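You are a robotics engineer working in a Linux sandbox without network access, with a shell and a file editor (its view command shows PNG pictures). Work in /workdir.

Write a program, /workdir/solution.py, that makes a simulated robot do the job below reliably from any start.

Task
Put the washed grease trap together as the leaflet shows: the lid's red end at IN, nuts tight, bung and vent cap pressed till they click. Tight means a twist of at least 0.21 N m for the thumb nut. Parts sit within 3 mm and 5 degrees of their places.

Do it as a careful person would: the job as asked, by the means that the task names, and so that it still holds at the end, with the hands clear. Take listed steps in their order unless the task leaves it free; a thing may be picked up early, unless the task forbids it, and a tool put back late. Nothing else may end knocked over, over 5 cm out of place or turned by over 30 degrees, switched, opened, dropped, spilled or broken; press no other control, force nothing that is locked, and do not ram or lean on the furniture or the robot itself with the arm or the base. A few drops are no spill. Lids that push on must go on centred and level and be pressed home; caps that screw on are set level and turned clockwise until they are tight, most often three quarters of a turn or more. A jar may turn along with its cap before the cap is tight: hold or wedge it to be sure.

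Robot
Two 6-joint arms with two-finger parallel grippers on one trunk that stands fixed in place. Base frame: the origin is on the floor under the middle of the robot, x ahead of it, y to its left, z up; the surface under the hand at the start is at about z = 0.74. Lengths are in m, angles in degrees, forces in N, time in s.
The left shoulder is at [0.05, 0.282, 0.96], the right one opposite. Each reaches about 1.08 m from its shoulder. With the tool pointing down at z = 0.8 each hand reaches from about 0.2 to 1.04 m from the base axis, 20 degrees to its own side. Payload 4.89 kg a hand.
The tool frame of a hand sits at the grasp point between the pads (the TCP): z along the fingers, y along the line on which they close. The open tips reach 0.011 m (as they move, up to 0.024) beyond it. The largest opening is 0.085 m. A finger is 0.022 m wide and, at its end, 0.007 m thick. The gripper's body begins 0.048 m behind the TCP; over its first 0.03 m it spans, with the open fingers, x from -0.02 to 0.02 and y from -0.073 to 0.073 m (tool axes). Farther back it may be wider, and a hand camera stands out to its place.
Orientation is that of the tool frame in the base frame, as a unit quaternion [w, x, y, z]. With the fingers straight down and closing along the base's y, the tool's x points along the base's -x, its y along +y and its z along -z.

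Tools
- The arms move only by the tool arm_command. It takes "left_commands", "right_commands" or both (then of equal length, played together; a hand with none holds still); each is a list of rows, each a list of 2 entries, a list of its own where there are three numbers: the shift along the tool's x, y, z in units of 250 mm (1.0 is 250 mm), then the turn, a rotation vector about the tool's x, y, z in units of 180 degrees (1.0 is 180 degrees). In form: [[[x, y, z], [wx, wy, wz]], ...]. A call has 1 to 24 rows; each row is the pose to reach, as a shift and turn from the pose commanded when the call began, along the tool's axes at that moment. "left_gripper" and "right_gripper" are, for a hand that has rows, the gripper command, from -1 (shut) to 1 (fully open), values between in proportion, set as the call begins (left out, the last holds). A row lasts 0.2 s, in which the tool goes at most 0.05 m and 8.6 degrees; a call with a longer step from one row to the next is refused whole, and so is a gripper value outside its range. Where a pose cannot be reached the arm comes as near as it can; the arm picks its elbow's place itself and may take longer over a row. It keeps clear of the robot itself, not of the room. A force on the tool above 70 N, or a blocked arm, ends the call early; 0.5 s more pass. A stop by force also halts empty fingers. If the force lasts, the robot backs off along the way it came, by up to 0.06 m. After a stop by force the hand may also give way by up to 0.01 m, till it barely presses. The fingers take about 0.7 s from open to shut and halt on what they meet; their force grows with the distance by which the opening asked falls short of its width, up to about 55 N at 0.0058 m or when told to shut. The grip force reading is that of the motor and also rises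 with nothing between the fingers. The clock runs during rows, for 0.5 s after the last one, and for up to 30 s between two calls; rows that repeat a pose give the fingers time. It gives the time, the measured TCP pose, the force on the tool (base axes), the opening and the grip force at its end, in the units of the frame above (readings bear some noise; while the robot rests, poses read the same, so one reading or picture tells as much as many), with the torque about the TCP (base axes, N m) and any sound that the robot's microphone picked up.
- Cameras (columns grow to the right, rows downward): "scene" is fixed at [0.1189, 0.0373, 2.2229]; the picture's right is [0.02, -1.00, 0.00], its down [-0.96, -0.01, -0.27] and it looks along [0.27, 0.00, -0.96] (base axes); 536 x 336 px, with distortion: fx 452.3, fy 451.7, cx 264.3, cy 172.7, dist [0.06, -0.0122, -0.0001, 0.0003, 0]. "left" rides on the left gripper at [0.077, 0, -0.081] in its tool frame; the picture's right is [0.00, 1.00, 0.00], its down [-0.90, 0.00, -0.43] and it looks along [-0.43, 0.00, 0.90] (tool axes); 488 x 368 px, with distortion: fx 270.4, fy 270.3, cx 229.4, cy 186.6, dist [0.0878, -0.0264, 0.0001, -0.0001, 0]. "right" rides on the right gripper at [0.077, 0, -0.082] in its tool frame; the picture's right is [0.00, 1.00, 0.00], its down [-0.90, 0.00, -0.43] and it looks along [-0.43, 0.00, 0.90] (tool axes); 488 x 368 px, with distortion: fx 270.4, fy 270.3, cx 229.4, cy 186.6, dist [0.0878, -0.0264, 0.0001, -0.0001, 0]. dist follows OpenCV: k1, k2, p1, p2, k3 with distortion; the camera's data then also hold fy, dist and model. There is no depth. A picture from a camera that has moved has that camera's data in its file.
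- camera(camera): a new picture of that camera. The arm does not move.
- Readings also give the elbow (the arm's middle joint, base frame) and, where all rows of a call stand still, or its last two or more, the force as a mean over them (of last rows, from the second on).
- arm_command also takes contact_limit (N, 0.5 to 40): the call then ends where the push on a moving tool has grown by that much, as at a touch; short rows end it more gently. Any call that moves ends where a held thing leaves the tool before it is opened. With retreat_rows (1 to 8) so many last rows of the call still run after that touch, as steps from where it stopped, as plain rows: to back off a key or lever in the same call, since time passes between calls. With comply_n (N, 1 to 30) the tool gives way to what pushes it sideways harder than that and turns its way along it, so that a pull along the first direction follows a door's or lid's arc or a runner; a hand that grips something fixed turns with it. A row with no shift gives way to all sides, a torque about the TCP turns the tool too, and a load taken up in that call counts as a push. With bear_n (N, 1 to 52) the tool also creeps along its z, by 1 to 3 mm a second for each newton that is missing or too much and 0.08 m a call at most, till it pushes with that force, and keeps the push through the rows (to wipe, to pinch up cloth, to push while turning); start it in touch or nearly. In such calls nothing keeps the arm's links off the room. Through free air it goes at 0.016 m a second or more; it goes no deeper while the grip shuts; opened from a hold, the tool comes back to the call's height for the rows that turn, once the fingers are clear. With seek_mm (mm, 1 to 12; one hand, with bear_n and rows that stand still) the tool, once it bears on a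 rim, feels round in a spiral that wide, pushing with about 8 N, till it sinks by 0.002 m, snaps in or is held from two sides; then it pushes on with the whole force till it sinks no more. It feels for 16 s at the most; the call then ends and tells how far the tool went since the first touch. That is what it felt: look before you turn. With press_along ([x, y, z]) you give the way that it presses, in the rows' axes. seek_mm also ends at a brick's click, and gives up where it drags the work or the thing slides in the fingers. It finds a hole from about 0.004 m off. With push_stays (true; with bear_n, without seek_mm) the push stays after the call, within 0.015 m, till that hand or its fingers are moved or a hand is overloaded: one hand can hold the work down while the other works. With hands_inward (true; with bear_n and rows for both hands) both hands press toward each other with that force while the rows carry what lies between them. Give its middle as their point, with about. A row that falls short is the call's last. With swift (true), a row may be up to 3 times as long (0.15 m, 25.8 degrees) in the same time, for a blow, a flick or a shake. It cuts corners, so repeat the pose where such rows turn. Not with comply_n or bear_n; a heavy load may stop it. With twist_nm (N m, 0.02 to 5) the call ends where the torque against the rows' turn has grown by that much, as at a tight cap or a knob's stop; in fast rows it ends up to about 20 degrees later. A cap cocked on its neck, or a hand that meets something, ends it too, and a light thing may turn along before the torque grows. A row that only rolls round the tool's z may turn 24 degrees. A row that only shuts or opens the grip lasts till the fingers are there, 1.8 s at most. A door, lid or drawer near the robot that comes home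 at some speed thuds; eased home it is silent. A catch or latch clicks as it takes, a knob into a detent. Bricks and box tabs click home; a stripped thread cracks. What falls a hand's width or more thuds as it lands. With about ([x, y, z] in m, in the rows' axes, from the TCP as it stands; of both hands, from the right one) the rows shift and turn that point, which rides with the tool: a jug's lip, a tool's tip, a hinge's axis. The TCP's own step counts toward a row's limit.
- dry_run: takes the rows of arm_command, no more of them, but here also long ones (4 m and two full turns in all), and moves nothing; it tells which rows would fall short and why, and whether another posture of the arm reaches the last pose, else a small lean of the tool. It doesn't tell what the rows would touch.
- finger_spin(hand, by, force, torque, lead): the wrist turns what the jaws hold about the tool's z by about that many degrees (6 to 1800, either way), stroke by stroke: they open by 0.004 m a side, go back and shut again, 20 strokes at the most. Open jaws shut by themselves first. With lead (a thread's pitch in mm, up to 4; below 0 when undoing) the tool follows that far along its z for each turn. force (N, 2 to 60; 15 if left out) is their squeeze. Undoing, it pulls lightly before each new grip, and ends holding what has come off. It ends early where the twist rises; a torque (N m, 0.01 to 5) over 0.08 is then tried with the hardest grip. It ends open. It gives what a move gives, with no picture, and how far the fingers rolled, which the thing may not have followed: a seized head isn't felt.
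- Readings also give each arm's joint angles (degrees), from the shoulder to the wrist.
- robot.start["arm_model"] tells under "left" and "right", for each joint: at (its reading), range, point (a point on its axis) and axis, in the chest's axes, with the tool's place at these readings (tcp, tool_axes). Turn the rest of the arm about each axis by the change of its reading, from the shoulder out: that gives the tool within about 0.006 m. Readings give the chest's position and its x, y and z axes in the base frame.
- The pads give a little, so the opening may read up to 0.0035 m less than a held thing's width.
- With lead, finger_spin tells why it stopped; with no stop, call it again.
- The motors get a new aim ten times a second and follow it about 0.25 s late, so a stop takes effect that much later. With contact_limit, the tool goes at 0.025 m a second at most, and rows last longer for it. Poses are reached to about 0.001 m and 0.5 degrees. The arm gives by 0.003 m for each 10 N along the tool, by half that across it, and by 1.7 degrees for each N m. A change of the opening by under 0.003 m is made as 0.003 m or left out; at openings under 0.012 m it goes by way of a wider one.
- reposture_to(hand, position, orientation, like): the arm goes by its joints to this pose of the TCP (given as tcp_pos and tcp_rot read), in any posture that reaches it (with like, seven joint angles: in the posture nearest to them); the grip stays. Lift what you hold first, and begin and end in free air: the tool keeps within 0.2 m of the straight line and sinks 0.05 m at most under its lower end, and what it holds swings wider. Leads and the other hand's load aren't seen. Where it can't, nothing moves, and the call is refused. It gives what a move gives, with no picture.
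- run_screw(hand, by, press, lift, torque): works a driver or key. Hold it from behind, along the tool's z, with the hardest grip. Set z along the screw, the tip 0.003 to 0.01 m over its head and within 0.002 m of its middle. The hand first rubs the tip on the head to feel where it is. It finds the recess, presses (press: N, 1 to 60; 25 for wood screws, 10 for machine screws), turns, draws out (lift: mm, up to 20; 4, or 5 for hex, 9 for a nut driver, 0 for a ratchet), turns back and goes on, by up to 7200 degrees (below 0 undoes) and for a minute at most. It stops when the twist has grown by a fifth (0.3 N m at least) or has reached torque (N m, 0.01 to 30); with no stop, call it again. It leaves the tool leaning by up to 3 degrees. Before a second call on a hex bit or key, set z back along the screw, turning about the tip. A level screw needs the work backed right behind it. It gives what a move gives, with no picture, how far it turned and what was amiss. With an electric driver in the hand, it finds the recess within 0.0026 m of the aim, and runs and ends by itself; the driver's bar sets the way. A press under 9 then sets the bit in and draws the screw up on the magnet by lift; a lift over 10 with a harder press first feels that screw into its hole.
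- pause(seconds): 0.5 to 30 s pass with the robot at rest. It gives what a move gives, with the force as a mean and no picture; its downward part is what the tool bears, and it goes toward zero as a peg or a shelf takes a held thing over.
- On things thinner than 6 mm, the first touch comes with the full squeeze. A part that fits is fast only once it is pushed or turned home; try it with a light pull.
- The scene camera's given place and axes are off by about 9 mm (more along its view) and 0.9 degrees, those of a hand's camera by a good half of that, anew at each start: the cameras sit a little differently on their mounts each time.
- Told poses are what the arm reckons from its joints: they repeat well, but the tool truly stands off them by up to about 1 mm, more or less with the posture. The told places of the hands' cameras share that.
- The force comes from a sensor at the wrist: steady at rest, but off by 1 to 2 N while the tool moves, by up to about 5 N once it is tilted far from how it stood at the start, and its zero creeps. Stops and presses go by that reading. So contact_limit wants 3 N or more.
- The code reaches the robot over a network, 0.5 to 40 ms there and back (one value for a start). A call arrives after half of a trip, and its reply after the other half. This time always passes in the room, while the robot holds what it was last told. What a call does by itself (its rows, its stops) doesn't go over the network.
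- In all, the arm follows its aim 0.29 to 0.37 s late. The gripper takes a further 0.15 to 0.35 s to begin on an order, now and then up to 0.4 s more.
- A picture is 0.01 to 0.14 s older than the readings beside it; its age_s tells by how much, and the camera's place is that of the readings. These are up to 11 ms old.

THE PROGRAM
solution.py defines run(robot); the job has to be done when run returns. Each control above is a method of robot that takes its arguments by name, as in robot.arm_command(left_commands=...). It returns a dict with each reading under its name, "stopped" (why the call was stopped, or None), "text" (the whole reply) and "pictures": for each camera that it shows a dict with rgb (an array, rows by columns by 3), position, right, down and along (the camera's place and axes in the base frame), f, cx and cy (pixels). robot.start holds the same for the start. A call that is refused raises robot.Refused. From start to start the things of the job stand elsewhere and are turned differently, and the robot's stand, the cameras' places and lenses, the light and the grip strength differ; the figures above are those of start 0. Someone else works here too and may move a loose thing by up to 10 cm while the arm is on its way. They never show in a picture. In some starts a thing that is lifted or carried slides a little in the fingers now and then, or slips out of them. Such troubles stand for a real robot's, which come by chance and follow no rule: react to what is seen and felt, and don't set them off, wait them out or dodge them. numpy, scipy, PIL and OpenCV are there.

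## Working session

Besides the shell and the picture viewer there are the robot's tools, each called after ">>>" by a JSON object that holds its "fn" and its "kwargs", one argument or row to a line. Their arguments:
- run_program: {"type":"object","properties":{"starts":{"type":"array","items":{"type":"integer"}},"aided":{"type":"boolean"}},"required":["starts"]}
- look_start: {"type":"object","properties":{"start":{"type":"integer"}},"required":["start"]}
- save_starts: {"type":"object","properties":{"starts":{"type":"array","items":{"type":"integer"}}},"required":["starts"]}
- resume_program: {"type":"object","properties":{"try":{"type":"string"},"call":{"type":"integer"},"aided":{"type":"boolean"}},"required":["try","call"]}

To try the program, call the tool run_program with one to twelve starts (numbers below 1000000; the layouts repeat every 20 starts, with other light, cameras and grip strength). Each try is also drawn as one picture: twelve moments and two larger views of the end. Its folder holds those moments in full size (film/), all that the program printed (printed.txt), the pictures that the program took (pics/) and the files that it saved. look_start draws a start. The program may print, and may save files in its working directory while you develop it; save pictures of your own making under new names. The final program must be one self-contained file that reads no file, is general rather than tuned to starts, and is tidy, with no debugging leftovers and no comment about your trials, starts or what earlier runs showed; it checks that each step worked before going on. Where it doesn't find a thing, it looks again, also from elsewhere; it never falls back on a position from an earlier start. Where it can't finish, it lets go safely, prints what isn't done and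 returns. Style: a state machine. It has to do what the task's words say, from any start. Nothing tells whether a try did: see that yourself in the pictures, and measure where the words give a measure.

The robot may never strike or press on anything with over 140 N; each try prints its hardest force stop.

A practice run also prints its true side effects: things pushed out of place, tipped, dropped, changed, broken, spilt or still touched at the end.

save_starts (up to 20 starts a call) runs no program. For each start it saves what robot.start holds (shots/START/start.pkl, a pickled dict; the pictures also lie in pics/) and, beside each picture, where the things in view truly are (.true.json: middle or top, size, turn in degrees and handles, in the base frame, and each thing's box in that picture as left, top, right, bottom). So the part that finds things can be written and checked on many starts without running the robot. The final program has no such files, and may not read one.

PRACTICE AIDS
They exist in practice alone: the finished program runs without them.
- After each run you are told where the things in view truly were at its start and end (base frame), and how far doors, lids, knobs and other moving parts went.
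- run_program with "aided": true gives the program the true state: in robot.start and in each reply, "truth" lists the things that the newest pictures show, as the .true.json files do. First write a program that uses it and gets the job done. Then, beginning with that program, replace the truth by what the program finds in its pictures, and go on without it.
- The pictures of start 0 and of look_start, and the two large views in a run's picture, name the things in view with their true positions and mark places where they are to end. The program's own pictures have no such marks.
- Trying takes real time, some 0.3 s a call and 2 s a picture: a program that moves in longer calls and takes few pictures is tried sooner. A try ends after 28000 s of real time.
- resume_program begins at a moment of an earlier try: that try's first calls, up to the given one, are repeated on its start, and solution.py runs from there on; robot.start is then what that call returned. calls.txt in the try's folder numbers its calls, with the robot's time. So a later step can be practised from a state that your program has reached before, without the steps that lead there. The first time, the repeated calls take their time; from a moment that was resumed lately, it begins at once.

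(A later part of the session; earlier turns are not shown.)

>>> {"fn": "run_program", "kwargs": {
  "starts": [408,415,419],
  "aided": true
}}

```text
start 408: the program ran to its end; ended at 1551 s after 860 calls; force stops 0; side effects: trap nut0 on the floor; picture: runs/026_start408/film.png
truly, at the start (base frame, m): grease trap tank middle [0.473, 0.267, 0.819], turned -93.0 degrees; baffle plate middle [0.549, -0.168, 0.811], turned -111.0 degrees; weir plate middle [0.564, -0.129, 0.811], turned -111.0 degrees; baffle plate middle [0.535, -0.206, 0.811], turned -111.0 degrees; scrap basket middle [0.491, 0.005, 0.787], turned 104.0 degrees; standpipe middle [0.338, -0.206, 0.772], turned 87.0 degrees; pipe hood middle [0.286, -0.107, 0.764], turned -4.0 degrees; grease trap lid middle [0.393, 0.603, 0.764], turned 1.0 degrees; thumb nut middle [0.271, 0.388, 0.748], turned 153.0 degrees; thumb nut middle [0.321, 0.218, 0.748], turned 27.0 degrees; thumb nut middle [0.254, 0.267, 0.748], turned 180.0 degrees; thumb nut middle [0.319, 0.159, 0.748], turned -178.0 degrees; inspection bung middle [0.286, 0.1, 0.75], turned 82.0 degrees; vent cap middle [0.239, 0.163, 0.752], turned -166.0 degrees; baffle holder middle [0.55, -0.167, 0.758], turned -111.0 degrees; grease trap leaflet middle [0.733, 0.19, 0.873], turned -85.0 degrees
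truly, at the end (base frame, m): grease trap tank middle [0.476, 0.268, 0.819], turned -93.0 degrees; baffle plate middle [0.549, -0.168, 0.811], turned -111.0 degrees; weir plate middle [0.564, -0.129, 0.811], turned -111.0 degrees; baffle plate middle [0.535, -0.206, 0.811], turned -111.0 degrees; scrap basket middle [0.491, 0.005, 0.787], turned 104.0 degrees; standpipe middle [0.342, -0.201, 0.772], turned 89.0 degrees; pipe hood middle [0.286, -0.107, 0.764], turned -4.0 degrees; grease trap lid middle [0.475, 0.267, 0.905], turned -93.0 degrees; thumb nut middle [0.321, 0.218, 0.748], turned 27.0 degrees; thumb nut middle [0.254, 0.267, 0.748], turned 180.0 degrees; thumb nut middle [0.319, 0.159, 0.748], turned -178.0 degrees; inspection bung middle [0.286, 0.1, 0.75], turned 82.0 degrees; vent cap middle [0.47, 0.167, 0.899], turned -80.0 degrees
[97] tipping standpipe no tip plan
[188] tipping hood stopped in row 3 (left hand): the arm was blocked (forearm on something outside); the commanded pose is now the measured one
[265] tipping thumb nut stopped in row 5 (right hand): the arm was blocked; the commanded pose is now the measured one
[350] tipping thumb nut it slipped out of the fingers
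[429] tipping bung stopped in row 1 (right hand): the arm was blocked (forearm on something outside); the commanded pose is now the measured one
[573] tipping vent cap no tip plan
[658] vent cap: the fingers did not close on it
[797] vent cap: the vent cap is not in sight
[858] vent cap: the vent cap is not in sight
['pipe APP turns=0 [0]', 'hood APP turns=0 [0]', ' nut APP turns=0 [0, 0, 0, 0]', ' nut APP turns=0 [42, 0, 0, 0]', 'bung APP turns=0 [0]', ' cap WIT turns=2 [87]']
[1028] vent cap: the vent cap is not in sight
[1109] vent cap: the vent cap is not in sight
[1194] vent cap: the vent cap is not in sight
[1413] vent cap: it has not clicked
[1451] vent cap: it has not clicked
[1481] vent cap: it has not clicked
[1513] vent cap: it has not clicked
[1546] vent cap: it has not clicked

start 415: the program ran to its end; ended at 2138 s after 962 calls; force stops 0; side effects: trap nut3 on the floor; picture: runs/026_start415/film.png
truly, at the start (base frame, m): grease trap tank middle [0.632, 0.298, 0.819], turned 55.0 degrees; baffle plate middle [0.685, -0.148, 0.811], turned -82.0 degrees; weir plate middle [0.68, -0.107, 0.811], turned -82.0 degrees; baffle plate middle [0.691, -0.188, 0.811], turned -82.0 degrees; scrap basket middle [0.581, 0.011, 0.787], turned 110.0 degrees; standpipe middle [0.403, -0.065, 0.772], turned -134.0 degrees; pipe hood middle [0.526, -0.157, 0.764], turned -7.0 degrees; grease trap lid middle [0.573, 0.621, 0.764], turned -2.0 degrees; thumb nut middle [0.406, 0.418, 0.748], turned -119.0 degrees; thumb nut middle [0.406, 0.331, 0.748], turned -45.0 degrees; thumb nut middle [0.395, 0.266, 0.748], turned 3.0 degrees; thumb nut middle [0.386, 0.207, 0.748], turned 57.0 degrees; inspection bung middle [0.405, 0.137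, 0.75], turned 87.0 degrees; vent cap middle [0.379, 0.078, 0.752], turned -30.0 degrees; baffle holder middle [0.685, -0.146, 0.758], turned -82.0 degrees; bearing ring middle [0.525, -0.28, 0.744], turned -90.0 degrees
truly, at the end (base frame, m): grease trap tank middle [0.634, 0.3, 0.819], turned 55.0 degrees; baffle plate middle [0.685, -0.148, 0.811], turned -82.0 degrees; weir plate middle [0.68, -0.107, 0.811], turned -82.0 degrees; baffle plate middle [0.691, -0.188, 0.811], turned -82.0 degrees; scrap basket middle [0.581, 0.011, 0.787], turned 110.0 degrees; standpipe middle [0.53, 0.454, 0.759], turned 120.0 degrees; pipe hood middle [0.437, -0.061, 0.765], turned -120.0 degrees; grease trap lid middle [0.633, 0.299, 0.905], turned 55.0 degrees; thumb nut middle [0.504, -0.175, 0.748], turned -38.0 degrees; thumb nut middle [0.406, 0.331, 0.748], turned -45.0 degrees; thumb nut middle [0.395, 0.266, 0.748], turned 3.0 degrees; inspection bung middle [0.46, 0.136, 0.75], turned 52.0 degrees; vent cap middle [0.691, 0.381, 0.898], turned 74.0 degrees
[130] tipping standpipe stopped in row 5 (right hand): the arm was blocked (forearm on something outside); the commanded pose is now the measured one
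[136] standpipe: the right arm fell short of its aim
[138] standpipe: the right arm fell short of its aim
[140] standpipe: the right arm fell short of its aim
[231] tipping hood the hand met something on its way down
[426] hood: the hood is not in sight
[617] hood: the hood is not in sight
[910] hood: the hood is not in sight
[1002] tipping thumb nut the hand met something on its way down
[1523] tipping bung no tip plan
[1583] bung: neither hand can set the bung upright
[1865] tipping vent cap no tip plan
['pipe WIT turns=0 [0]', 'hood WIT turns=1 [90]', ' nut APP turns=0 [0, 0, 0, 180]', ' nut APP turns=0 [0, 0, 0, 180]', 'bung APP turns=2 [0]', ' cap APP turns=1 [0]']

start 419: the program ran to its end; ended at 1934 s after 1040 calls; force stops 1, the hardest at 125 N; side effects: none; picture: runs/026_start419/film.png
truly, at the start (base frame, m): grease trap tank middle [0.435, 0.17, 0.819], turned -89.0 degrees; baffle plate middle [0.566, -0.21, 0.811], turned -62.0 degrees; weir plate middle [0.546, -0.173, 0.811], turned -62.0 degrees; baffle plate middle [0.585, -0.245, 0.811], turned -62.0 degrees; scrap basket middle [0.454, -0.064, 0.787], turned -92.0 degrees; standpipe middle [0.328, -0.154, 0.772], turned 15.0 degrees; pipe hood middle [0.317, -0.262, 0.764], turned -141.0 degrees; grease trap lid middle [0.445, 0.515, 0.764], turned -1.0 degrees; thumb nut middle [0.25, 0.365, 0.748], turned 67.0 degrees; thumb nut middle [0.291, 0.276, 0.748], turned 50.0 degrees; thumb nut middle [0.29, 0.215, 0.748], turned -141.0 degrees; thumb nut middle [0.249, 0.155, 0.748], turned 90.0 degrees; inspection bung middle [0.262, 0.006, 0.75], turned 82.0 degrees; vent cap middle [0.233, -0.101, 0.752], turned -163.0 degrees; grease trap leaflet middle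 [0.688, 0.123, 0.873], turned -84.0 degrees; baffle holder middle [0.565, -0.208, 0.758], turned -62.0 degrees
truly, at the end (base frame, m): grease trap tank middle [0.435, 0.17, 0.819], turned -89.0 degrees; baffle plate middle [0.566, -0.21, 0.811], turned -62.0 degrees; weir plate middle [0.546, -0.173, 0.811], turned -62.0 degrees; baffle plate middle [0.585, -0.245, 0.811], turned -62.0 degrees; scrap basket middle [0.454, -0.064, 0.787], turned -92.0 degrees; standpipe middle [0.313, -0.062, 0.772], turned -43.0 degrees; pipe hood middle [0.317, -0.262, 0.764], turned -141.0 degrees; grease trap lid middle [0.436, 0.171, 0.905], turned -90.0 degrees; thumb nut middle [0.278, -0.182, 0.748], turned -115.0 degrees; thumb nut middle [0.291, 0.276, 0.748], turned 50.0 degrees; thumb nut middle [0.29, 0.215, 0.748], turned -141.0 degrees; thumb nut middle [0.249, 0.155, 0.748], turned 90.0 degrees; inspection bung middle [0.262, 0.006, 0.75], turned 82.0 degrees; vent cap middle [0.436, 0.071, 0.898], turned -149.0 degrees
[333] standpipe: stopped in row 19 (left hand): the force on the tool passed its limit at 125 N (the readings are from after the stop); the commanded pose is now the measured one
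[560] standpipe: the hand met something on its way down
[728] standpipe: the standpipe is not in sight
[794] tipping hood the fingers did not close on it
[898] tipping thumb nut stopped in row 4 (right hand): the arm was blocked (forearm on something outside); the commanded pose is now the measured one
[959] thumb nut: stopped in row 13 (left hand): the arm was blocked (forearm on something outside); the commanded pose is now the measured one
[1039] thumb nut: neither hand can set the thumb nut upright
[1384] thumb nut: neither hand can set the thumb nut upright
[1700] tipping bung no tip plan
[1762] tipping vent cap no tip plan
['pipe WIT turns=1 []', 'hood APP turns=0 [0]', ' nut APP turns=1 [0, 0, 0, 0]', ' nut APP turns=2 [0, 0, 0, 0]', 'bung APP turns=0 [0]', ' cap APP turns=0 [0]']
[1810] lid: it slipped out of the fingers
```

```bash
cd /workdir && wc -l src/*.py && ls runs | tail -20 && ls dev
```

```text
   99 src/10_head.py
  265 src/20_view.py
  212 src/30_parts.py
  112 src/40_search.py
  249 src/50_arm.py
  180 src/60_plan.py
  679 src/70_job.py
 1796 total
021_start407
021_start408
021_start411
021_start412
021_start414
021_start415
021_start418
021_start419
022_start408
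023_start408
024_start408
025_start405
025_start408
025_start409
025_start412
025_start415
025_start419
026_start408
026_start415
026_start419
a.png
b.png
ba.py
ba0.py
build.sh
c.png
cal.py
common.py
core.py
dump.py
ed.py
g0.py
g1.py
h_collect.py
h_drop.py
h_exp1.py
h_exp2.py
h_exp3.py
h_exp4.py
h_exp5.py
h_log.py
h_res.py
hx.py
lg.py
lib0.py
mounts.pkl
py
s1.py
s2.py
s3.py
s4.py
s5.py
sheet.py
sheet0.png
sheet12.png
sheet16.png
sheet4.png
sheet8.png
skip.py
t1.py
t10.py
t11.py
t12.py
t13.py
t14.py
t15.py
t16.py
t17.py
t18.py
t2.py
t3.py
t4.py
t5.py
t6.py
t7.py
t8.py
t9.py
tab.py
v0.py
x1.py
x2.py
x_drop.py
```

```bash
cd /workdir && cat src/10_head.py src/20_view.py src/30_parts.py
```

```text
"""Puts the grease trap together with two arms and their hand cameras.

The job is a state machine whose states follow the leaflet: standpipe, hood, weir, baffles,
basket, lid, thumb nuts, bung and vent cap. Each part is found by its colour and outline,
picked up, measured in the hand, set in by feel and checked before the next one is begun.
Lengths are in metres and angles in degrees unless a name says otherwise.
"""
import enum
import functools
import itertools
from dataclasses import dataclass, replace

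import cv2
import numpy as np
from scipy import ndimage
from scipy.optimize import least_squares
from scipy.spatial.transform import Rotation

HANDS = ("left", "right")
UP = np.array([0.0, 0.0, 1.0])
TABLE = 0.74


# ---------------------------------------------------------------------------------------------
# Frames
# ---------------------------------------------------------------------------------------------

def rot(axis, degrees):
    return Rotation.from_euler(axis, degrees, degrees=True).as_matrix()


def wrap(degrees):
    return (degrees + 180.0) % 360.0 - 180.0


def unit(v):
    return v / np.maximum(np.linalg.norm(v, axis=-1, keepdims=True), 1e-12)


class Frame:
    """A rigid placement: origin p and axes R (as columns)."""

    def __init__(self, p=(0.0, 0.0, 0.0), R=None):
        self.p = np.array(p, float)
        self.R = np.eye(3) if R is None else np.array(R, float)

    @classmethod
    def upright(cls, p, yaw=0.0):
        return cls(p, rot("z", yaw))

    def __matmul__(self, other):
        return Frame(self.p + self.R @ other.p, self.R @ other.R)

    def __call__(self, points):
        return np.asarray(points, float) @ self.R.T + self.p

    def local(self, points):
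        return (np.asarray(points, float) - self.p) @ self.R

    def inv(self):
        return Frame(-self.p @ self.R, self.R.T)

    def shifted(self, shift):
        return Frame(self.p + shift, self.R)

    def raised(self, height):
        return self.shifted(height * UP)

    def at_height(self, z):
        return self.raised(z - self.p[2])

    def nudged(self, step):
        """This frame moved by a shift and a rotation vector (radians) along its own axes."""
        return self @ Frame(step[:3], Rotation.from_rotvec(step[3:6]).as_matrix())

    @property
    def yaw(self):
        return float(np.degrees(np.arctan2(self.R[1, 0] - self.R[0, 1], self.R[0, 0] + self.R[1, 1])))

    @property
    def lean(self):
        return float(np.degrees(np.arccos(np.clip(self.R[2, 2], -1.0, 1.0))))


FINGERS_DOWN = Frame(R=np.diag([-1.0, 1.0, -1.0]))
CAMERA_IN_TOOL = Frame((0.077, 0.0, -0.0815), rot("y", -25.5) @ rot("z", 90.0))


def tool_at(p, yaw=0.0, pitch=0.0, roll=0.0):
    """A downward tool at p; a positive pitch swings the fingers away from the camera's side."""
    return Frame(p, rot("z", yaw) @ rot("y", -pitch) @ rot("x", roll)) @ FINGERS_DOWN


def tool_angles(tool):
    """Yaw, pitch and roll of a tool frame, as tool_at takes them."""
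    yaw, pitch, roll = Rotation.from_matrix(tool.R @ FINGERS_DOWN.R).as_euler("ZYX", degrees=True)
    return np.array([yaw, -pitch, roll])


# ---------------------------------------------------------------------------------------------
# Pictures and outline fitting
# ---------------------------------------------------------------------------------------------

GAMMA = 2.2
ANY = np.zeros(3)
BRIGHTER = np.full(3, 1.0 / 3.0)
BLUER = np.array([-0.6, 0.0, 0.6])
LESS_RED = np.array([-0.7, 0.7, 0.0])
DULLER = np.array([-0.7, 0.0, -0.3])


def log_colour(light):
    return np.log(255.0 * light ** (1.0 / GAMMA) + 12.0)


def box_corners(x, y, z):
    return np.array(list(itertools.product(x, y, z)), float)


def finger_tip(width):
    """How far the finger tips reach beyond the TCP at this opening."""
    return 0.0245 - 0.0571 + float(np.sqrt(0.0571 ** 2 - (width / 2.0 - 0.0054) ** 2))


def finger_hulls(width):
    """Convex pieces of both fingers and their linkages, in the tool frame."""
    half, tip = width / 2.0, finger_tip(width)
    pad = np.vstack([box_corners((-0.011, 0.011), (half, half + 0.008), (tip - 0.04, tip)),
                     box_corners((-0.011, 0.011), (half + 0.015,), (tip - 0.04, tip - 0.006))])
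    linkage = np.vstack([box_corners((-0.014, 0.014), (half, half + 0.034), (tip - 0.046,)),
                         box_corners((-0.014, 0.014), (half, half + 0.016), (tip - 0.037,)),
                         box_corners((-0.02, 0.02), (min(half, 0.012), 0.064 + 0.3 * half), (-0.075,))])
    return [piece * (1.0, side, 1.0) for piece in (pad, linkage) for side in (1.0, -1.0)]


class View:
    """One picture of a hand camera. `mount` is the camera's error, shared by all views of an arm."""

    def __init__(self, picture, mount, tool, width):
        self.told = self.told_place(picture)
        self.mount, self.tool, self.width = mount, tool, width
        self.focal = np.array([picture["f"], picture.get("fy", picture["f"])])
        self.centre = np.array([picture["cx"], picture["cy"]]) - 0.5
        self.distortion = np.array(picture.get("dist", np.zeros(5)), float)
        self.light = cv2.GaussianBlur((np.asarray(picture["rgb"], np.float32) / 255.0) ** GAMMA, (0, 0), 0.6)
        self.free = np.zeros(self.light.shape[:2], np.uint8)
        self.free[3:-3, 3:-3] = 1
        for piece in finger_hulls(width):
            self.hide(tool(piece), 3 if mount.any() else 22)

    @staticmethod
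    def told_place(picture):
        u, _, vt = np.linalg.svd(np.array([picture["right"], picture["down"], picture["along"]]).T)
        return Frame(picture["position"], u @ vt)

    @property
    def camera(self):
        return self.told.nudged(self.mount)

    def project(self, points, camera=None):
        q = (camera or self.camera).local(points)
        depth = np.maximum(q[..., 2], 1e-3)
        x, y = q[..., 0] / depth, q[..., 1] / depth
        r2 = np.minimum(x * x + y * y, 2.2)
        k1, k2, p1, p2, k3 = self.distortion
        gain = 1.0 + r2 * (k1 + r2 * (k2 + r2 * k3))
        bent = np.stack([x * (gain + 2.0 * p1 * y + 2.0 * p2 * x) + p2 * r2,
                         y * (gain + 2.0 * p2 * x + 2.0 * p1 * y) + p1 * r2], axis=-1)
        return np.clip(bent * self.focal + self.centre, -5000.0, 5000.0)

    def hide(self, corners, margin=3):
        """Takes the picture of a convex body out of the pixels that count."""
        pairs = np.array(list(itertools.combinations(range(len(corners)), 2)))
        shares = np.linspace(0.0, 1.0, 5)[:, None, None]
        points = (corners[pairs[:, 0]] * shares + corners[pairs[:, 1]] * (1.0 - shares)).reshape(-1, 3)
        points = points[self.camera.local(points)[:, 2] > 0.01]
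        if len(points) > 2:
            hull = cv2.convexHull(np.round(self.project(points)).astype(np.int32))
            cv2.fillConvexPoly(self.free, hull, 0)
            cv2.polylines(self.free, [hull], True, 0, 2 * margin)

    @staticmethod
    def lookup(image, pixels, interpolation=cv2.INTER_LINEAR):
        flat = pixels.reshape(-1, 2).astype(np.float32)
        padded = np.pad(flat, ((0, -len(flat) % 256 + 256), (0, 0))).reshape(-1, 256, 2)
        values = cv2.remap(image, padded, None, interpolation)
        return values.reshape((-1,) + image.shape[2:])[:len(flat)].reshape(pixels.shape[:-1] + image.shape[2:])

    def open_at(self, pixels):
        return self.lookup(self.free, pixels, cv2.INTER_NEAREST) > 0

    def colours(self, points):
        """The logarithmic colours at these points, and which of them are in sight."""
        pixels = self.project(points)
        return log_colour(self.lookup(self.light, pixels)), self.open_at(pixels)


@dataclass
class Outline:
    """Sample points on the edges of a body, with the edges' direction and the way out of the face.

    `key` tells how the colour changes outward across the edge; it is zero where any change will do.
    """
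    points: np.ndarray
    along: np.ndarray
    outward: np.ndarray
    key: np.ndarray

    def __add__(self, other):
        return Outline(*(np.concatenate([a, b]) for a, b in zip(vars(self).values(), vars(other).values())))

    def __getitem__(self, keep):
        return Outline(*(a[keep] for a in vars(self).values()))

    def facing(self, eye):
        """Which samples belong to a wall that the eye sees from outside."""
        return ((eye - self.points) * self.outward).sum(axis=1) > 0.0

    def placed(self, frame):
        return Outline(frame(self.points), self.along @ frame.R.T, self.outward @ frame.R.T, self.key)


def joined(outlines):
    return sum(outlines[1:], outlines[0])


def line(start, end, outward, key=ANY, step=0.004):
    start, end = np.array(start, float), np.array(end, float)
    count = max(2, round(np.linalg.norm(end - start) / step))
    shares = (np.arange(count)[:, None] + 0.5) / count
    return Outline(start + shares * (end - start), np.tile(unit(end - start), (count, 1)),
                   np.tile(np.array(outward, float), (count, 1)), np.tile(key, (count, 1)))


def rectangle(centre, half_x, half_y, key=ANY, step=0.004, corner=0.002):
    centre = np.array(centre, float)
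    sides = []
    for out, depth, reach in (((1, 0, 0), half_x, half_y), ((0, 1, 0), half_y, half_x)):
        for way in (np.array(out, float), -np.array(out, float)):
            span = np.cross(UP, way) * (reach - corner)
            sides.append(line(centre + way * depth - span, centre + way * depth + span, way, key, step))
    return joined(sides)


def circle(centre, radius, key=ANY, count=40):
    angles = np.arange(count) * 2.0 * np.pi / count
    outward = np.stack([np.cos(angles), np.sin(angles), np.zeros(count)], axis=1)
    return Outline(np.array(centre) + radius * outward, np.cross(UP, outward), outward, np.tile(key, (count, 1)))


def flanks(eye, radius, low, high, centre=(0.0, 0.0), key=ANY, step=0.003):
    """The two straight edges that an upright cylinder shows to the eye; none when seen from above."""
    axis = np.array([centre[0], centre[1], 0.0])
    toward = (eye - axis) * (1.0, 1.0, 0.0)
    share = radius / max(np.linalg.norm(toward), 1e-6)
    sides = []
    for side in (1.0, -1.0):
        out = unit(toward) * min(share, 1.0) + side * np.cross(UP, unit(toward)) * np.sqrt(max(1.0 - share ** 2, 0.0))
        sides.append(line(axis + radius * out + low * UP, axis + radius * out + high * UP, out, key, step))
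    both = joined(sides)
    return both[np.full(len(both.key), share < 0.7)]


@dataclass
class Match:
    """Where the edges of an outline were found in one view."""
    view: View
    points: np.ndarray
    normals: np.ndarray
    found: np.ndarray
    weights: np.ndarray

    def misses(self, frame, camera=None):
        return ((self.view.project(frame(self.points), camera) - self.found) * self.normals).sum(axis=1)


def edge_pixels(view, outline):
    """Pixels of an outline given in the base frame, with the picture's normals pointing outward."""
    pixels = view.project(outline.points)
    along = unit(view.project(outline.points + 1e-4 * outline.along) - pixels)
    normals = along[..., ::-1] * (1.0, -1.0)
    outward = view.project(outline.points + 1e-4 * outline.outward) - pixels
    return pixels, normals * np.where((normals * outward).sum(axis=-1, keepdims=True) < 0.0, -1.0, 1.0)


def contrast(change, key):
    """How strongly the logarithm of the colour changes in the way that the key asks for."""
    return np.where(key.any(axis=-1), (change * key).sum(axis=-1), np.sqrt((change ** 2).mean(axis=-1)))


def match(view, shape, frame, reach):
    """Looks for each edge sample within `reach` pixels across the edge."""
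    outline = shape(frame.local(view.camera.p))
    pixels, normals = edge_pixels(view, outline.placed(frame))
    seen = view.open_at(pixels) & view.open_at(pixels + 2.0 * normals) & view.open_at(pixels - 2.0 * normals)
    outline, pixels, normals = outline[seen], pixels[seen], normals[seen]
    offsets = np.arange(-reach - 2.75, reach + 2.8, 0.5)
    spots = pixels[:, None] + offsets[:, None] * normals[:, None]
    sideways = normals[:, None, ::-1] * (1.0, -1.0)
    light = sum(view.lookup(view.light, spots + k * sideways) for k in (-1.4, 0.0, 1.4)) / 3.0
    tone = log_colour(light)
    offsets, rise = offsets[:-3] + 0.75, light[:, 3:] - light[:, :-3]
    strength = np.maximum(contrast(tone[:, 3:] - tone[:, :-3], outline.key[:, None]), 0.0)
    peak = (strength == ndimage.maximum_filter1d(strength, 3, axis=1)) & view.open_at(spots[:, 1:-2])
    merit = peak * np.sqrt(strength) * np.exp(-0.5 * (offsets / (0.8 * reach)) ** 2) * (np.abs(offsets) <= reach)
    row, chosen = np.arange(len(pixels)), np.clip(merit.argmax(axis=1), 3, len(offsets) - 4)
    weights = np.clip((strength[row, chosen] - 0.02) / 0.05, 0.0, 1.0) * (merit[row, chosen] > 0.0)
    slope = (rise * rise[row, chosen][:, None]).sum(axis=-1)
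    best = np.where(np.abs(np.arange(len(offsets)) - chosen[:, None]) <= 2, slope, -1.0).argmax(axis=1)
    before, at, after = slope[row, best - 1], slope[row, best], slope[row, best + 1]
    offset = offsets[best] + 0.25 * np.clip((after - before) / np.maximum(2.0 * at - before - after, 1e-12), -1.0, 1.0)
    return Match(view, outline.points, normals, pixels + offset[:, None] * normals, weights)


@dataclass
class Fit:
    """A body's fitted frame; `score` is the share of its visible edge samples that lie on an edge."""
    frame: Frame
    score: float
    count: int


def leeway(x=0.0, y=0.0, z=0.0, roll=0.0, pitch=0.0, yaw=0.0):
    """How far a fit may take a frame from where it begins, along and about its own axes."""
    return np.array([x, y, z, *np.radians([roll, pitch, yaw])])


def fit(views, shape, frame, freedom, reaches=(8, 5, 3, 2, 2), mount_freedom=None):
    """Fits a shape to the views' edges. With `mount_freedom` the camera's mount error is fitted too."""
    free = freedom > 0.0
    scale = freedom[free] if mount_freedom is None else np.r_[freedom[free], mount_freedom]
    values = np.zeros(len(scale))
    if mount_freedom is not None:
        values[-6:] = views[0].mount / mount_freedom

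    def placed(values):
        step = np.zeros(6)
        step[free] = (values * scale)[:free.sum()]
        return frame.nudged(step)

    def misses(values, matches):
        body = placed(values)
        return np.concatenate([m.misses(body, None if mount_freedom is None
                                        else m.view.told.nudged(values[-6:] * mount_freedom)) for m in matches])

    for reach in reaches:
        matches = [match(view, shape, placed(values), reach) for view in views]
        weights = np.concatenate([m.weights for m in matches])
        if weights.sum() < 6.0:
            return Fit(frame, 0.0, len(weights))
        now = misses(values, matches)
        jacobian = np.stack([(misses(values + 1e-3 * e, matches) - now) / 1e-3 for e in np.eye(len(values))], axis=1)
        step = np.zeros(len(values))
        for width in np.geomspace(reach, 0.2 * reach, 8):
            trust = weights / (1.0 + ((now + jacobian @ step) / width) ** 2) ** 2 / (0.4 * reach) ** 2
            step = -np.linalg.solve((jacobian.T * trust) @ jacobian + np.eye(len(values)),
                                    (jacobian.T * trust) @ now + values)
        values = values + step
        if mount_freedom is not None:
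            views[0].mount[:] = values[-6:] * mount_freedom
    on_edge = weights * (np.abs(misses(values, matches)) < 1.0)
    return Fit(placed(values), float(on_edge.mean()), len(weights))


# ---------------------------------------------------------------------------------------------
# The parts
#
# Each part's frame lies under its middle. Plates and basket have their long side along y; tank
# and lid have x pointing from IN to OUT. An outline function gives the edges that an eye at the
# given point sees, and a stencil lists (tone, weight, points) that mark the part in a picture.
# ---------------------------------------------------------------------------------------------

RIM_TOP, LID_SEAT, LID_TOP, STUD_TOP = 0.1425, 0.1405, 0.0037, 0.158
STUDS = ((0.11, 0.094), (-0.11, -0.094), (-0.11, 0.094), (0.11, -0.094))
PLATE_HALF, PLATE_TOP, WEIR_TAB, WEIR_SHOULDER = 0.0804, 0.130, 0.0178, 0.0803


def far_side(outline, eye):
    return outline[~outline.facing(eye)]


def near_side(outline, eye):
    return outline[outline.facing(eye)]


def gasket_outline(eye):
    edges = rectangle((0.0, 0.0, RIM_TOP), 0.1536, 0.1018, BRIGHTER, 0.006)
    edges.points[edges.facing(eye), 2] -= 0.001
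    return edges


def seen_through_rim(outline, eye):
    """The part of an outline inside the tank that its walls leave in sight."""
    rise = (RIM_TOP - outline.points[:, 2:]) / (eye[2] - outline.points[:, 2:])
    crossing = outline.points + (eye - outline.points) * rise
    return outline[(np.abs(crossing[:, :2]) < (0.134, 0.079)).all(axis=1) | (rise[:, 0] < 0.0)]


def stub_outline(eye):
    return seen_through_rim(circle((0.095, 0.0, 0.0553), 0.0107, BRIGHTER, 24), eye)


def empty_tank_outline(eye):
    return gasket_outline(eye) + stub_outline(eye)


def lid_outline(eye):
    return joined([rectangle((0.0, 0.0, LID_TOP), 0.1548, 0.103, ANY, 0.008),
                   circle((-0.1, 0.0, LID_TOP), 0.0186, count=20),
                   rectangle((-0.0654, -0.0602, LID_TOP), 0.0172, 0.014, LESS_RED),
                   rectangle((0.0654, -0.0602, LID_TOP), 0.0172, 0.014, -BLUER)])


def pipe_outline(eye):
    return (circle((0.0, 0.0, 0.064), 0.0198, -BRIGHTER) + circle((0.0, 0.0, 0.064), 0.0159, BRIGHTER)
            + flanks(eye, 0.02, 0.004, 0.058))


def hood_outline(eye):
    return (far_side(circle((0.0, 0.0, 0.0458), 0.0249), eye) + near_side(circle((0.0, 0.0, 0.0), 0.0247), eye)
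            + flanks(eye, 0.0247, 0.004, 0.04))


def nut_outline(eye):
    return (far_side(circle((0.0, 0.0, 0.016), 0.0129, BLUER), eye) + circle((0.0, 0.0, 0.016), 0.0032, BRIGHTER, 16)
            + near_side(circle((0.0, 0.0, 0.0065), 0.0135, BLUER), eye))


def bung_outline(eye):
    return (far_side(circle((0.0, 0.0, 0.021), 0.023, LESS_RED), eye)
            + near_side(circle((0.0, 0.0, 0.0075), 0.0235, LESS_RED), eye))


def cap_outline(eye):
    return joined([far_side(circle((0.0, 0.0, 0.0222), 0.0128, -BLUER), eye),
                   near_side(circle((0.0, 0.0, 0.0), 0.0125, -BLUER), eye),
                   flanks(eye, 0.0127, 0.003, 0.019, key=-BLUER)])


def ridge(eye, start, end, z, free_ends):
    """A plate's narrow top face from y = start to y = end. It looks thinner from afar, and from the
    side it is lighter than the plate's mirroring face."""
    half = 0.0015 * (1.0 - min(abs(eye[2] - z), 0.3))
    key = DULLER if abs(eye[0]) > 0.02 else ANY
    sides = [line((side * half, start + 0.002, z), (side * half, end - 0.002, z), (side, 0.0, 0.0), key)
             for side in (1.0, -1.0)]
    return joined(sides + [line((-0.0008, y, z), (0.0008, y, z), (0.0, np.sign(y), 0.0), key, 0.0002)
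                           for y in free_ends])


def baffle_outline(eye):
    return ridge(eye, -PLATE_HALF, PLATE_HALF, PLATE_TOP, (-PLATE_HALF, PLATE_HALF))


def weir_outline(eye):
    edges = ridge(eye, -WEIR_TAB, WEIR_TAB, PLATE_TOP, (-WEIR_TAB, WEIR_TAB))
    shoulders = (ridge(eye, WEIR_TAB + 0.006, PLATE_HALF, WEIR_SHOULDER, (PLATE_HALF,))
                 + ridge(eye, -PLATE_HALF, -WEIR_TAB - 0.006, WEIR_SHOULDER, (-PLATE_HALF,)))
    return edges + shoulders


def basket_outline(eye):
    handle = rectangle((0.0, 0.0, 0.0935), 0.00685, 0.0293, LESS_RED, 0.003)
    handle.points[handle.facing(eye), 2] = 0.0832
    return handle + rectangle((0.0, 0.0, 0.0548), 0.0362, 0.0803, DULLER, 0.005, 0.006)


def ring(radius, z, centre=(0.0, 0.0)):
    return circle((*centre, z), radius, count=12).points


def border(half_x, half_y, z, centre=(0.0, 0.0), step=0.03):
    return rectangle((*centre, z), half_x, half_y, step=step, corner=0.0).points


def stripe(start, end, z):
    return line((0.0, start, z), (0.0, end, z), UP, step=0.005).points


def disc_stencil(tone, radius, z):
    return ((tone, 1.0, np.vstack([ring(0.45 * radius, z), ring(0.75 * radius, z)])),
            (tone, -1.0, ring(1.25 * radius + 0.008, z)))


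@dataclass(frozen=True, eq=False)
class Body:
    """A small round part as a stack of barrels, to know it again when it has fallen and lies anyhow."""
    tone: str
    key: np.ndarray
    barrels: tuple              # radius, bottom and top of each; the fingers take the first one
    bore: float                 # the radius of the opening in its foot
    tilts: tuple                # of its axis, in the ways that it can come to rest

    def lying(self, tilt):
        """Its frame when it rests with its top tilted towards x and its middle over the origin."""
        sin, cos = np.sin(np.radians(tilt)), np.cos(np.radians(tilt))
        lowest = min(z * cos - radius * abs(sin) for radius, *ends in self.barrels for z in ends)
        return Frame((-sin * max(top for _, _, top in self.barrels) / 2.0, 0.0, -lowest), rot("y", tilt))

    def outline(self, tilt, eye):
        pose = self.lying(tilt)
        eye, edges = pose.local(eye), []
        for radius, low, high in self.barrels:
            edges.append(flanks(eye, radius, low, high, key=self.key))
            for z, in_sight in ((low, eye[2] < low), (high, eye[2] > high)):
                edges.append((far_side if in_sight else near_side)(circle((0.0, 0.0, z), radius, self.key), eye))
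        edges = joined(edges)
        rays = edges.points[:, None] + np.linspace(-0.04, 0.04, 41)[:, None] * unit(eye - edges.points)[:, None]
        r, z = np.hypot(rays[..., 0], rays[..., 1]), rays[..., 2]
        inside = sum((r < radius - 5e-4) & (low + 5e-4 < z) & (z < high - 5e-4) for radius, low, high in self.barrels)
        edges = edges[~inside.any(axis=1)]
        if self.bore and eye[2] < -0.3 * np.hypot(*eye[:2]):
            edges += circle((0.0, 0.0, 0.0), self.bore, BRIGHTER, 24)
        return edges.placed(pose)


@dataclass(frozen=True, eq=False)
class Kind:
    """What a kind of part looks like and how it is held."""
    name: str
    outline: object
    stencil: tuple
    size: tuple                 # half length, half width and height
    period: float = 0.0         # the turn after which it looks the same; 0 for round parts
    foot: float = 0.0           # how high over the table it stands while it waits
    grip_height: float = 0.0    # of the TCP over its foot
    grip_width: float = 0.0
    grip_turn: float = 0.0      # of the tool against the part's frame
    opening: float = 0.0        # of the fingers on their way to it
    body: Body = None

    @property
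    def release_opening(self):
        return self.grip_width + 0.013


TANK = Kind("tank", gasket_outline,
            (("dark", 1.0, border(0.147, 0.095, RIM_TOP)), ("dark", -0.8, border(0.166, 0.114, RIM_TOP))),
            (0.155, 0.103, STUD_TOP), period=180.0)
STUD = Kind("stud", None, (), (0.003, 0.003, STUD_TOP))
WALL = Kind("wall", None, (), (0.6, 0.01, 1.0), period=180.0)
LEAFLET = Kind("leaflet", None, (), (0.01, 0.7, 0.28), period=180.0)
RACK = Kind("rack", None, (("yellow", 1.0, np.vstack([ring(r, 0.02) for r in np.arange(0.015, 0.07, 0.008)])),),
            (0.075, 0.075, 0.036))
PIPE = Kind("standpipe", pipe_outline,
            (("light", 1.0, ring(0.018, 0.064)), ("light", -0.6, ring(0.009, 0.064)), ("grey", -0.5, ring(0.036, 0.064))),
            (0.02, 0.02, 0.064), grip_height=0.058, grip_width=0.039, opening=0.06,
            body=Body("light", ANY, ((0.02, 0.0, 0.064),), 0.0, (0.0, 90.0)))
HOOD = Kind("hood", hood_outline, disc_stencil("grey", 0.025, 0.047) + (("light", -0.5, ring(0.018, 0.047)),),
            (0.025, 0.025, 0.048), grip_height=0.040, grip_width=0.05, opening=0.07,
            body=Body("grey", ANY, ((0.0248, 0.0, 0.047),), 0.0215, (0.0, 90.0, 180.0)))
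WEIR = Kind("weir", weir_outline,
            (("ridge", 0.3, stripe(-0.017, 0.017, PLATE_TOP)), ("ridge", 0.35, stripe(0.024, 0.08, WEIR_SHOULDER)),
             ("ridge", 0.35, stripe(-0.08, -0.024, WEIR_SHOULDER))),
            (0.0015, PLATE_HALF, PLATE_TOP), period=180.0, foot=0.006,
            grip_height=0.122, grip_width=0.003, grip_turn=90.0, opening=0.022)
BAFFLE = replace(WEIR, name="baffle", outline=baffle_outline, stencil=(("ridge", 1.0, stripe(-0.08, 0.08, PLATE_TOP)),))
BASKET = Kind("basket", basket_outline,
              (("red", 1.0, border(0.003, 0.026, 0.092, step=0.008)), ("red", -1.0, border(0.018, 0.042, 0.092, step=0.012)),
               ("grey", 0.3, border(0.03, 0.07, 0.055))),
              (0.0365, 0.0805, 0.095), period=180.0, grip_height=0.094, grip_width=0.014, grip_turn=90.0, opening=0.04)
LID = Kind("lid", lid_outline,
           (("red", 0.35, ring(0.008, LID_TOP, (-0.064, -0.06))), ("blue", 0.35, ring(0.008, LID_TOP, (0.064, -0.06))),
            ("grey", 0.3, border(0.145, 0.093, LID_TOP)), ("grey", -0.3, border(0.168, 0.116, LID_TOP))),
           (0.155, 0.103, 0.049), period=360.0, grip_height=0.046, grip_width=0.016, opening=0.045)
NUT = Kind("thumb nut", nut_outline, disc_stencil("yellow", 0.013, 0.016),
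           (0.014, 0.014, 0.016), grip_height=0.027, grip_width=0.027, opening=0.045,
           body=Body("yellow", BLUER, ((0.0133, 0.0065, 0.016), (0.006, 0.0, 0.0065)), 0.0032, (0.0, 40.0, 90.0, 180.0)))
BUNG = Kind("bung", bung_outline, disc_stencil("red", 0.023, 0.021),
            (0.024, 0.024, 0.021), grip_height=0.031, grip_width=0.047, opening=0.068,
            body=Body("red", LESS_RED, ((0.0233, 0.0075, 0.021), (0.018, 0.0, 0.0075)), 0.0, (0.0, 90.0, 180.0)))
CAP = Kind("vent cap", cap_outline, disc_stencil("blue", 0.0125, 0.024),
           (0.013, 0.013, 0.025), grip_height=0.029, grip_width=0.0255, opening=0.045,
           body=Body("blue", -BLUER, ((0.0127, 0.0, 0.0215), (0.008, 0.0215, 0.025)), 0.007, (0.0, 90.0, 180.0)))
```

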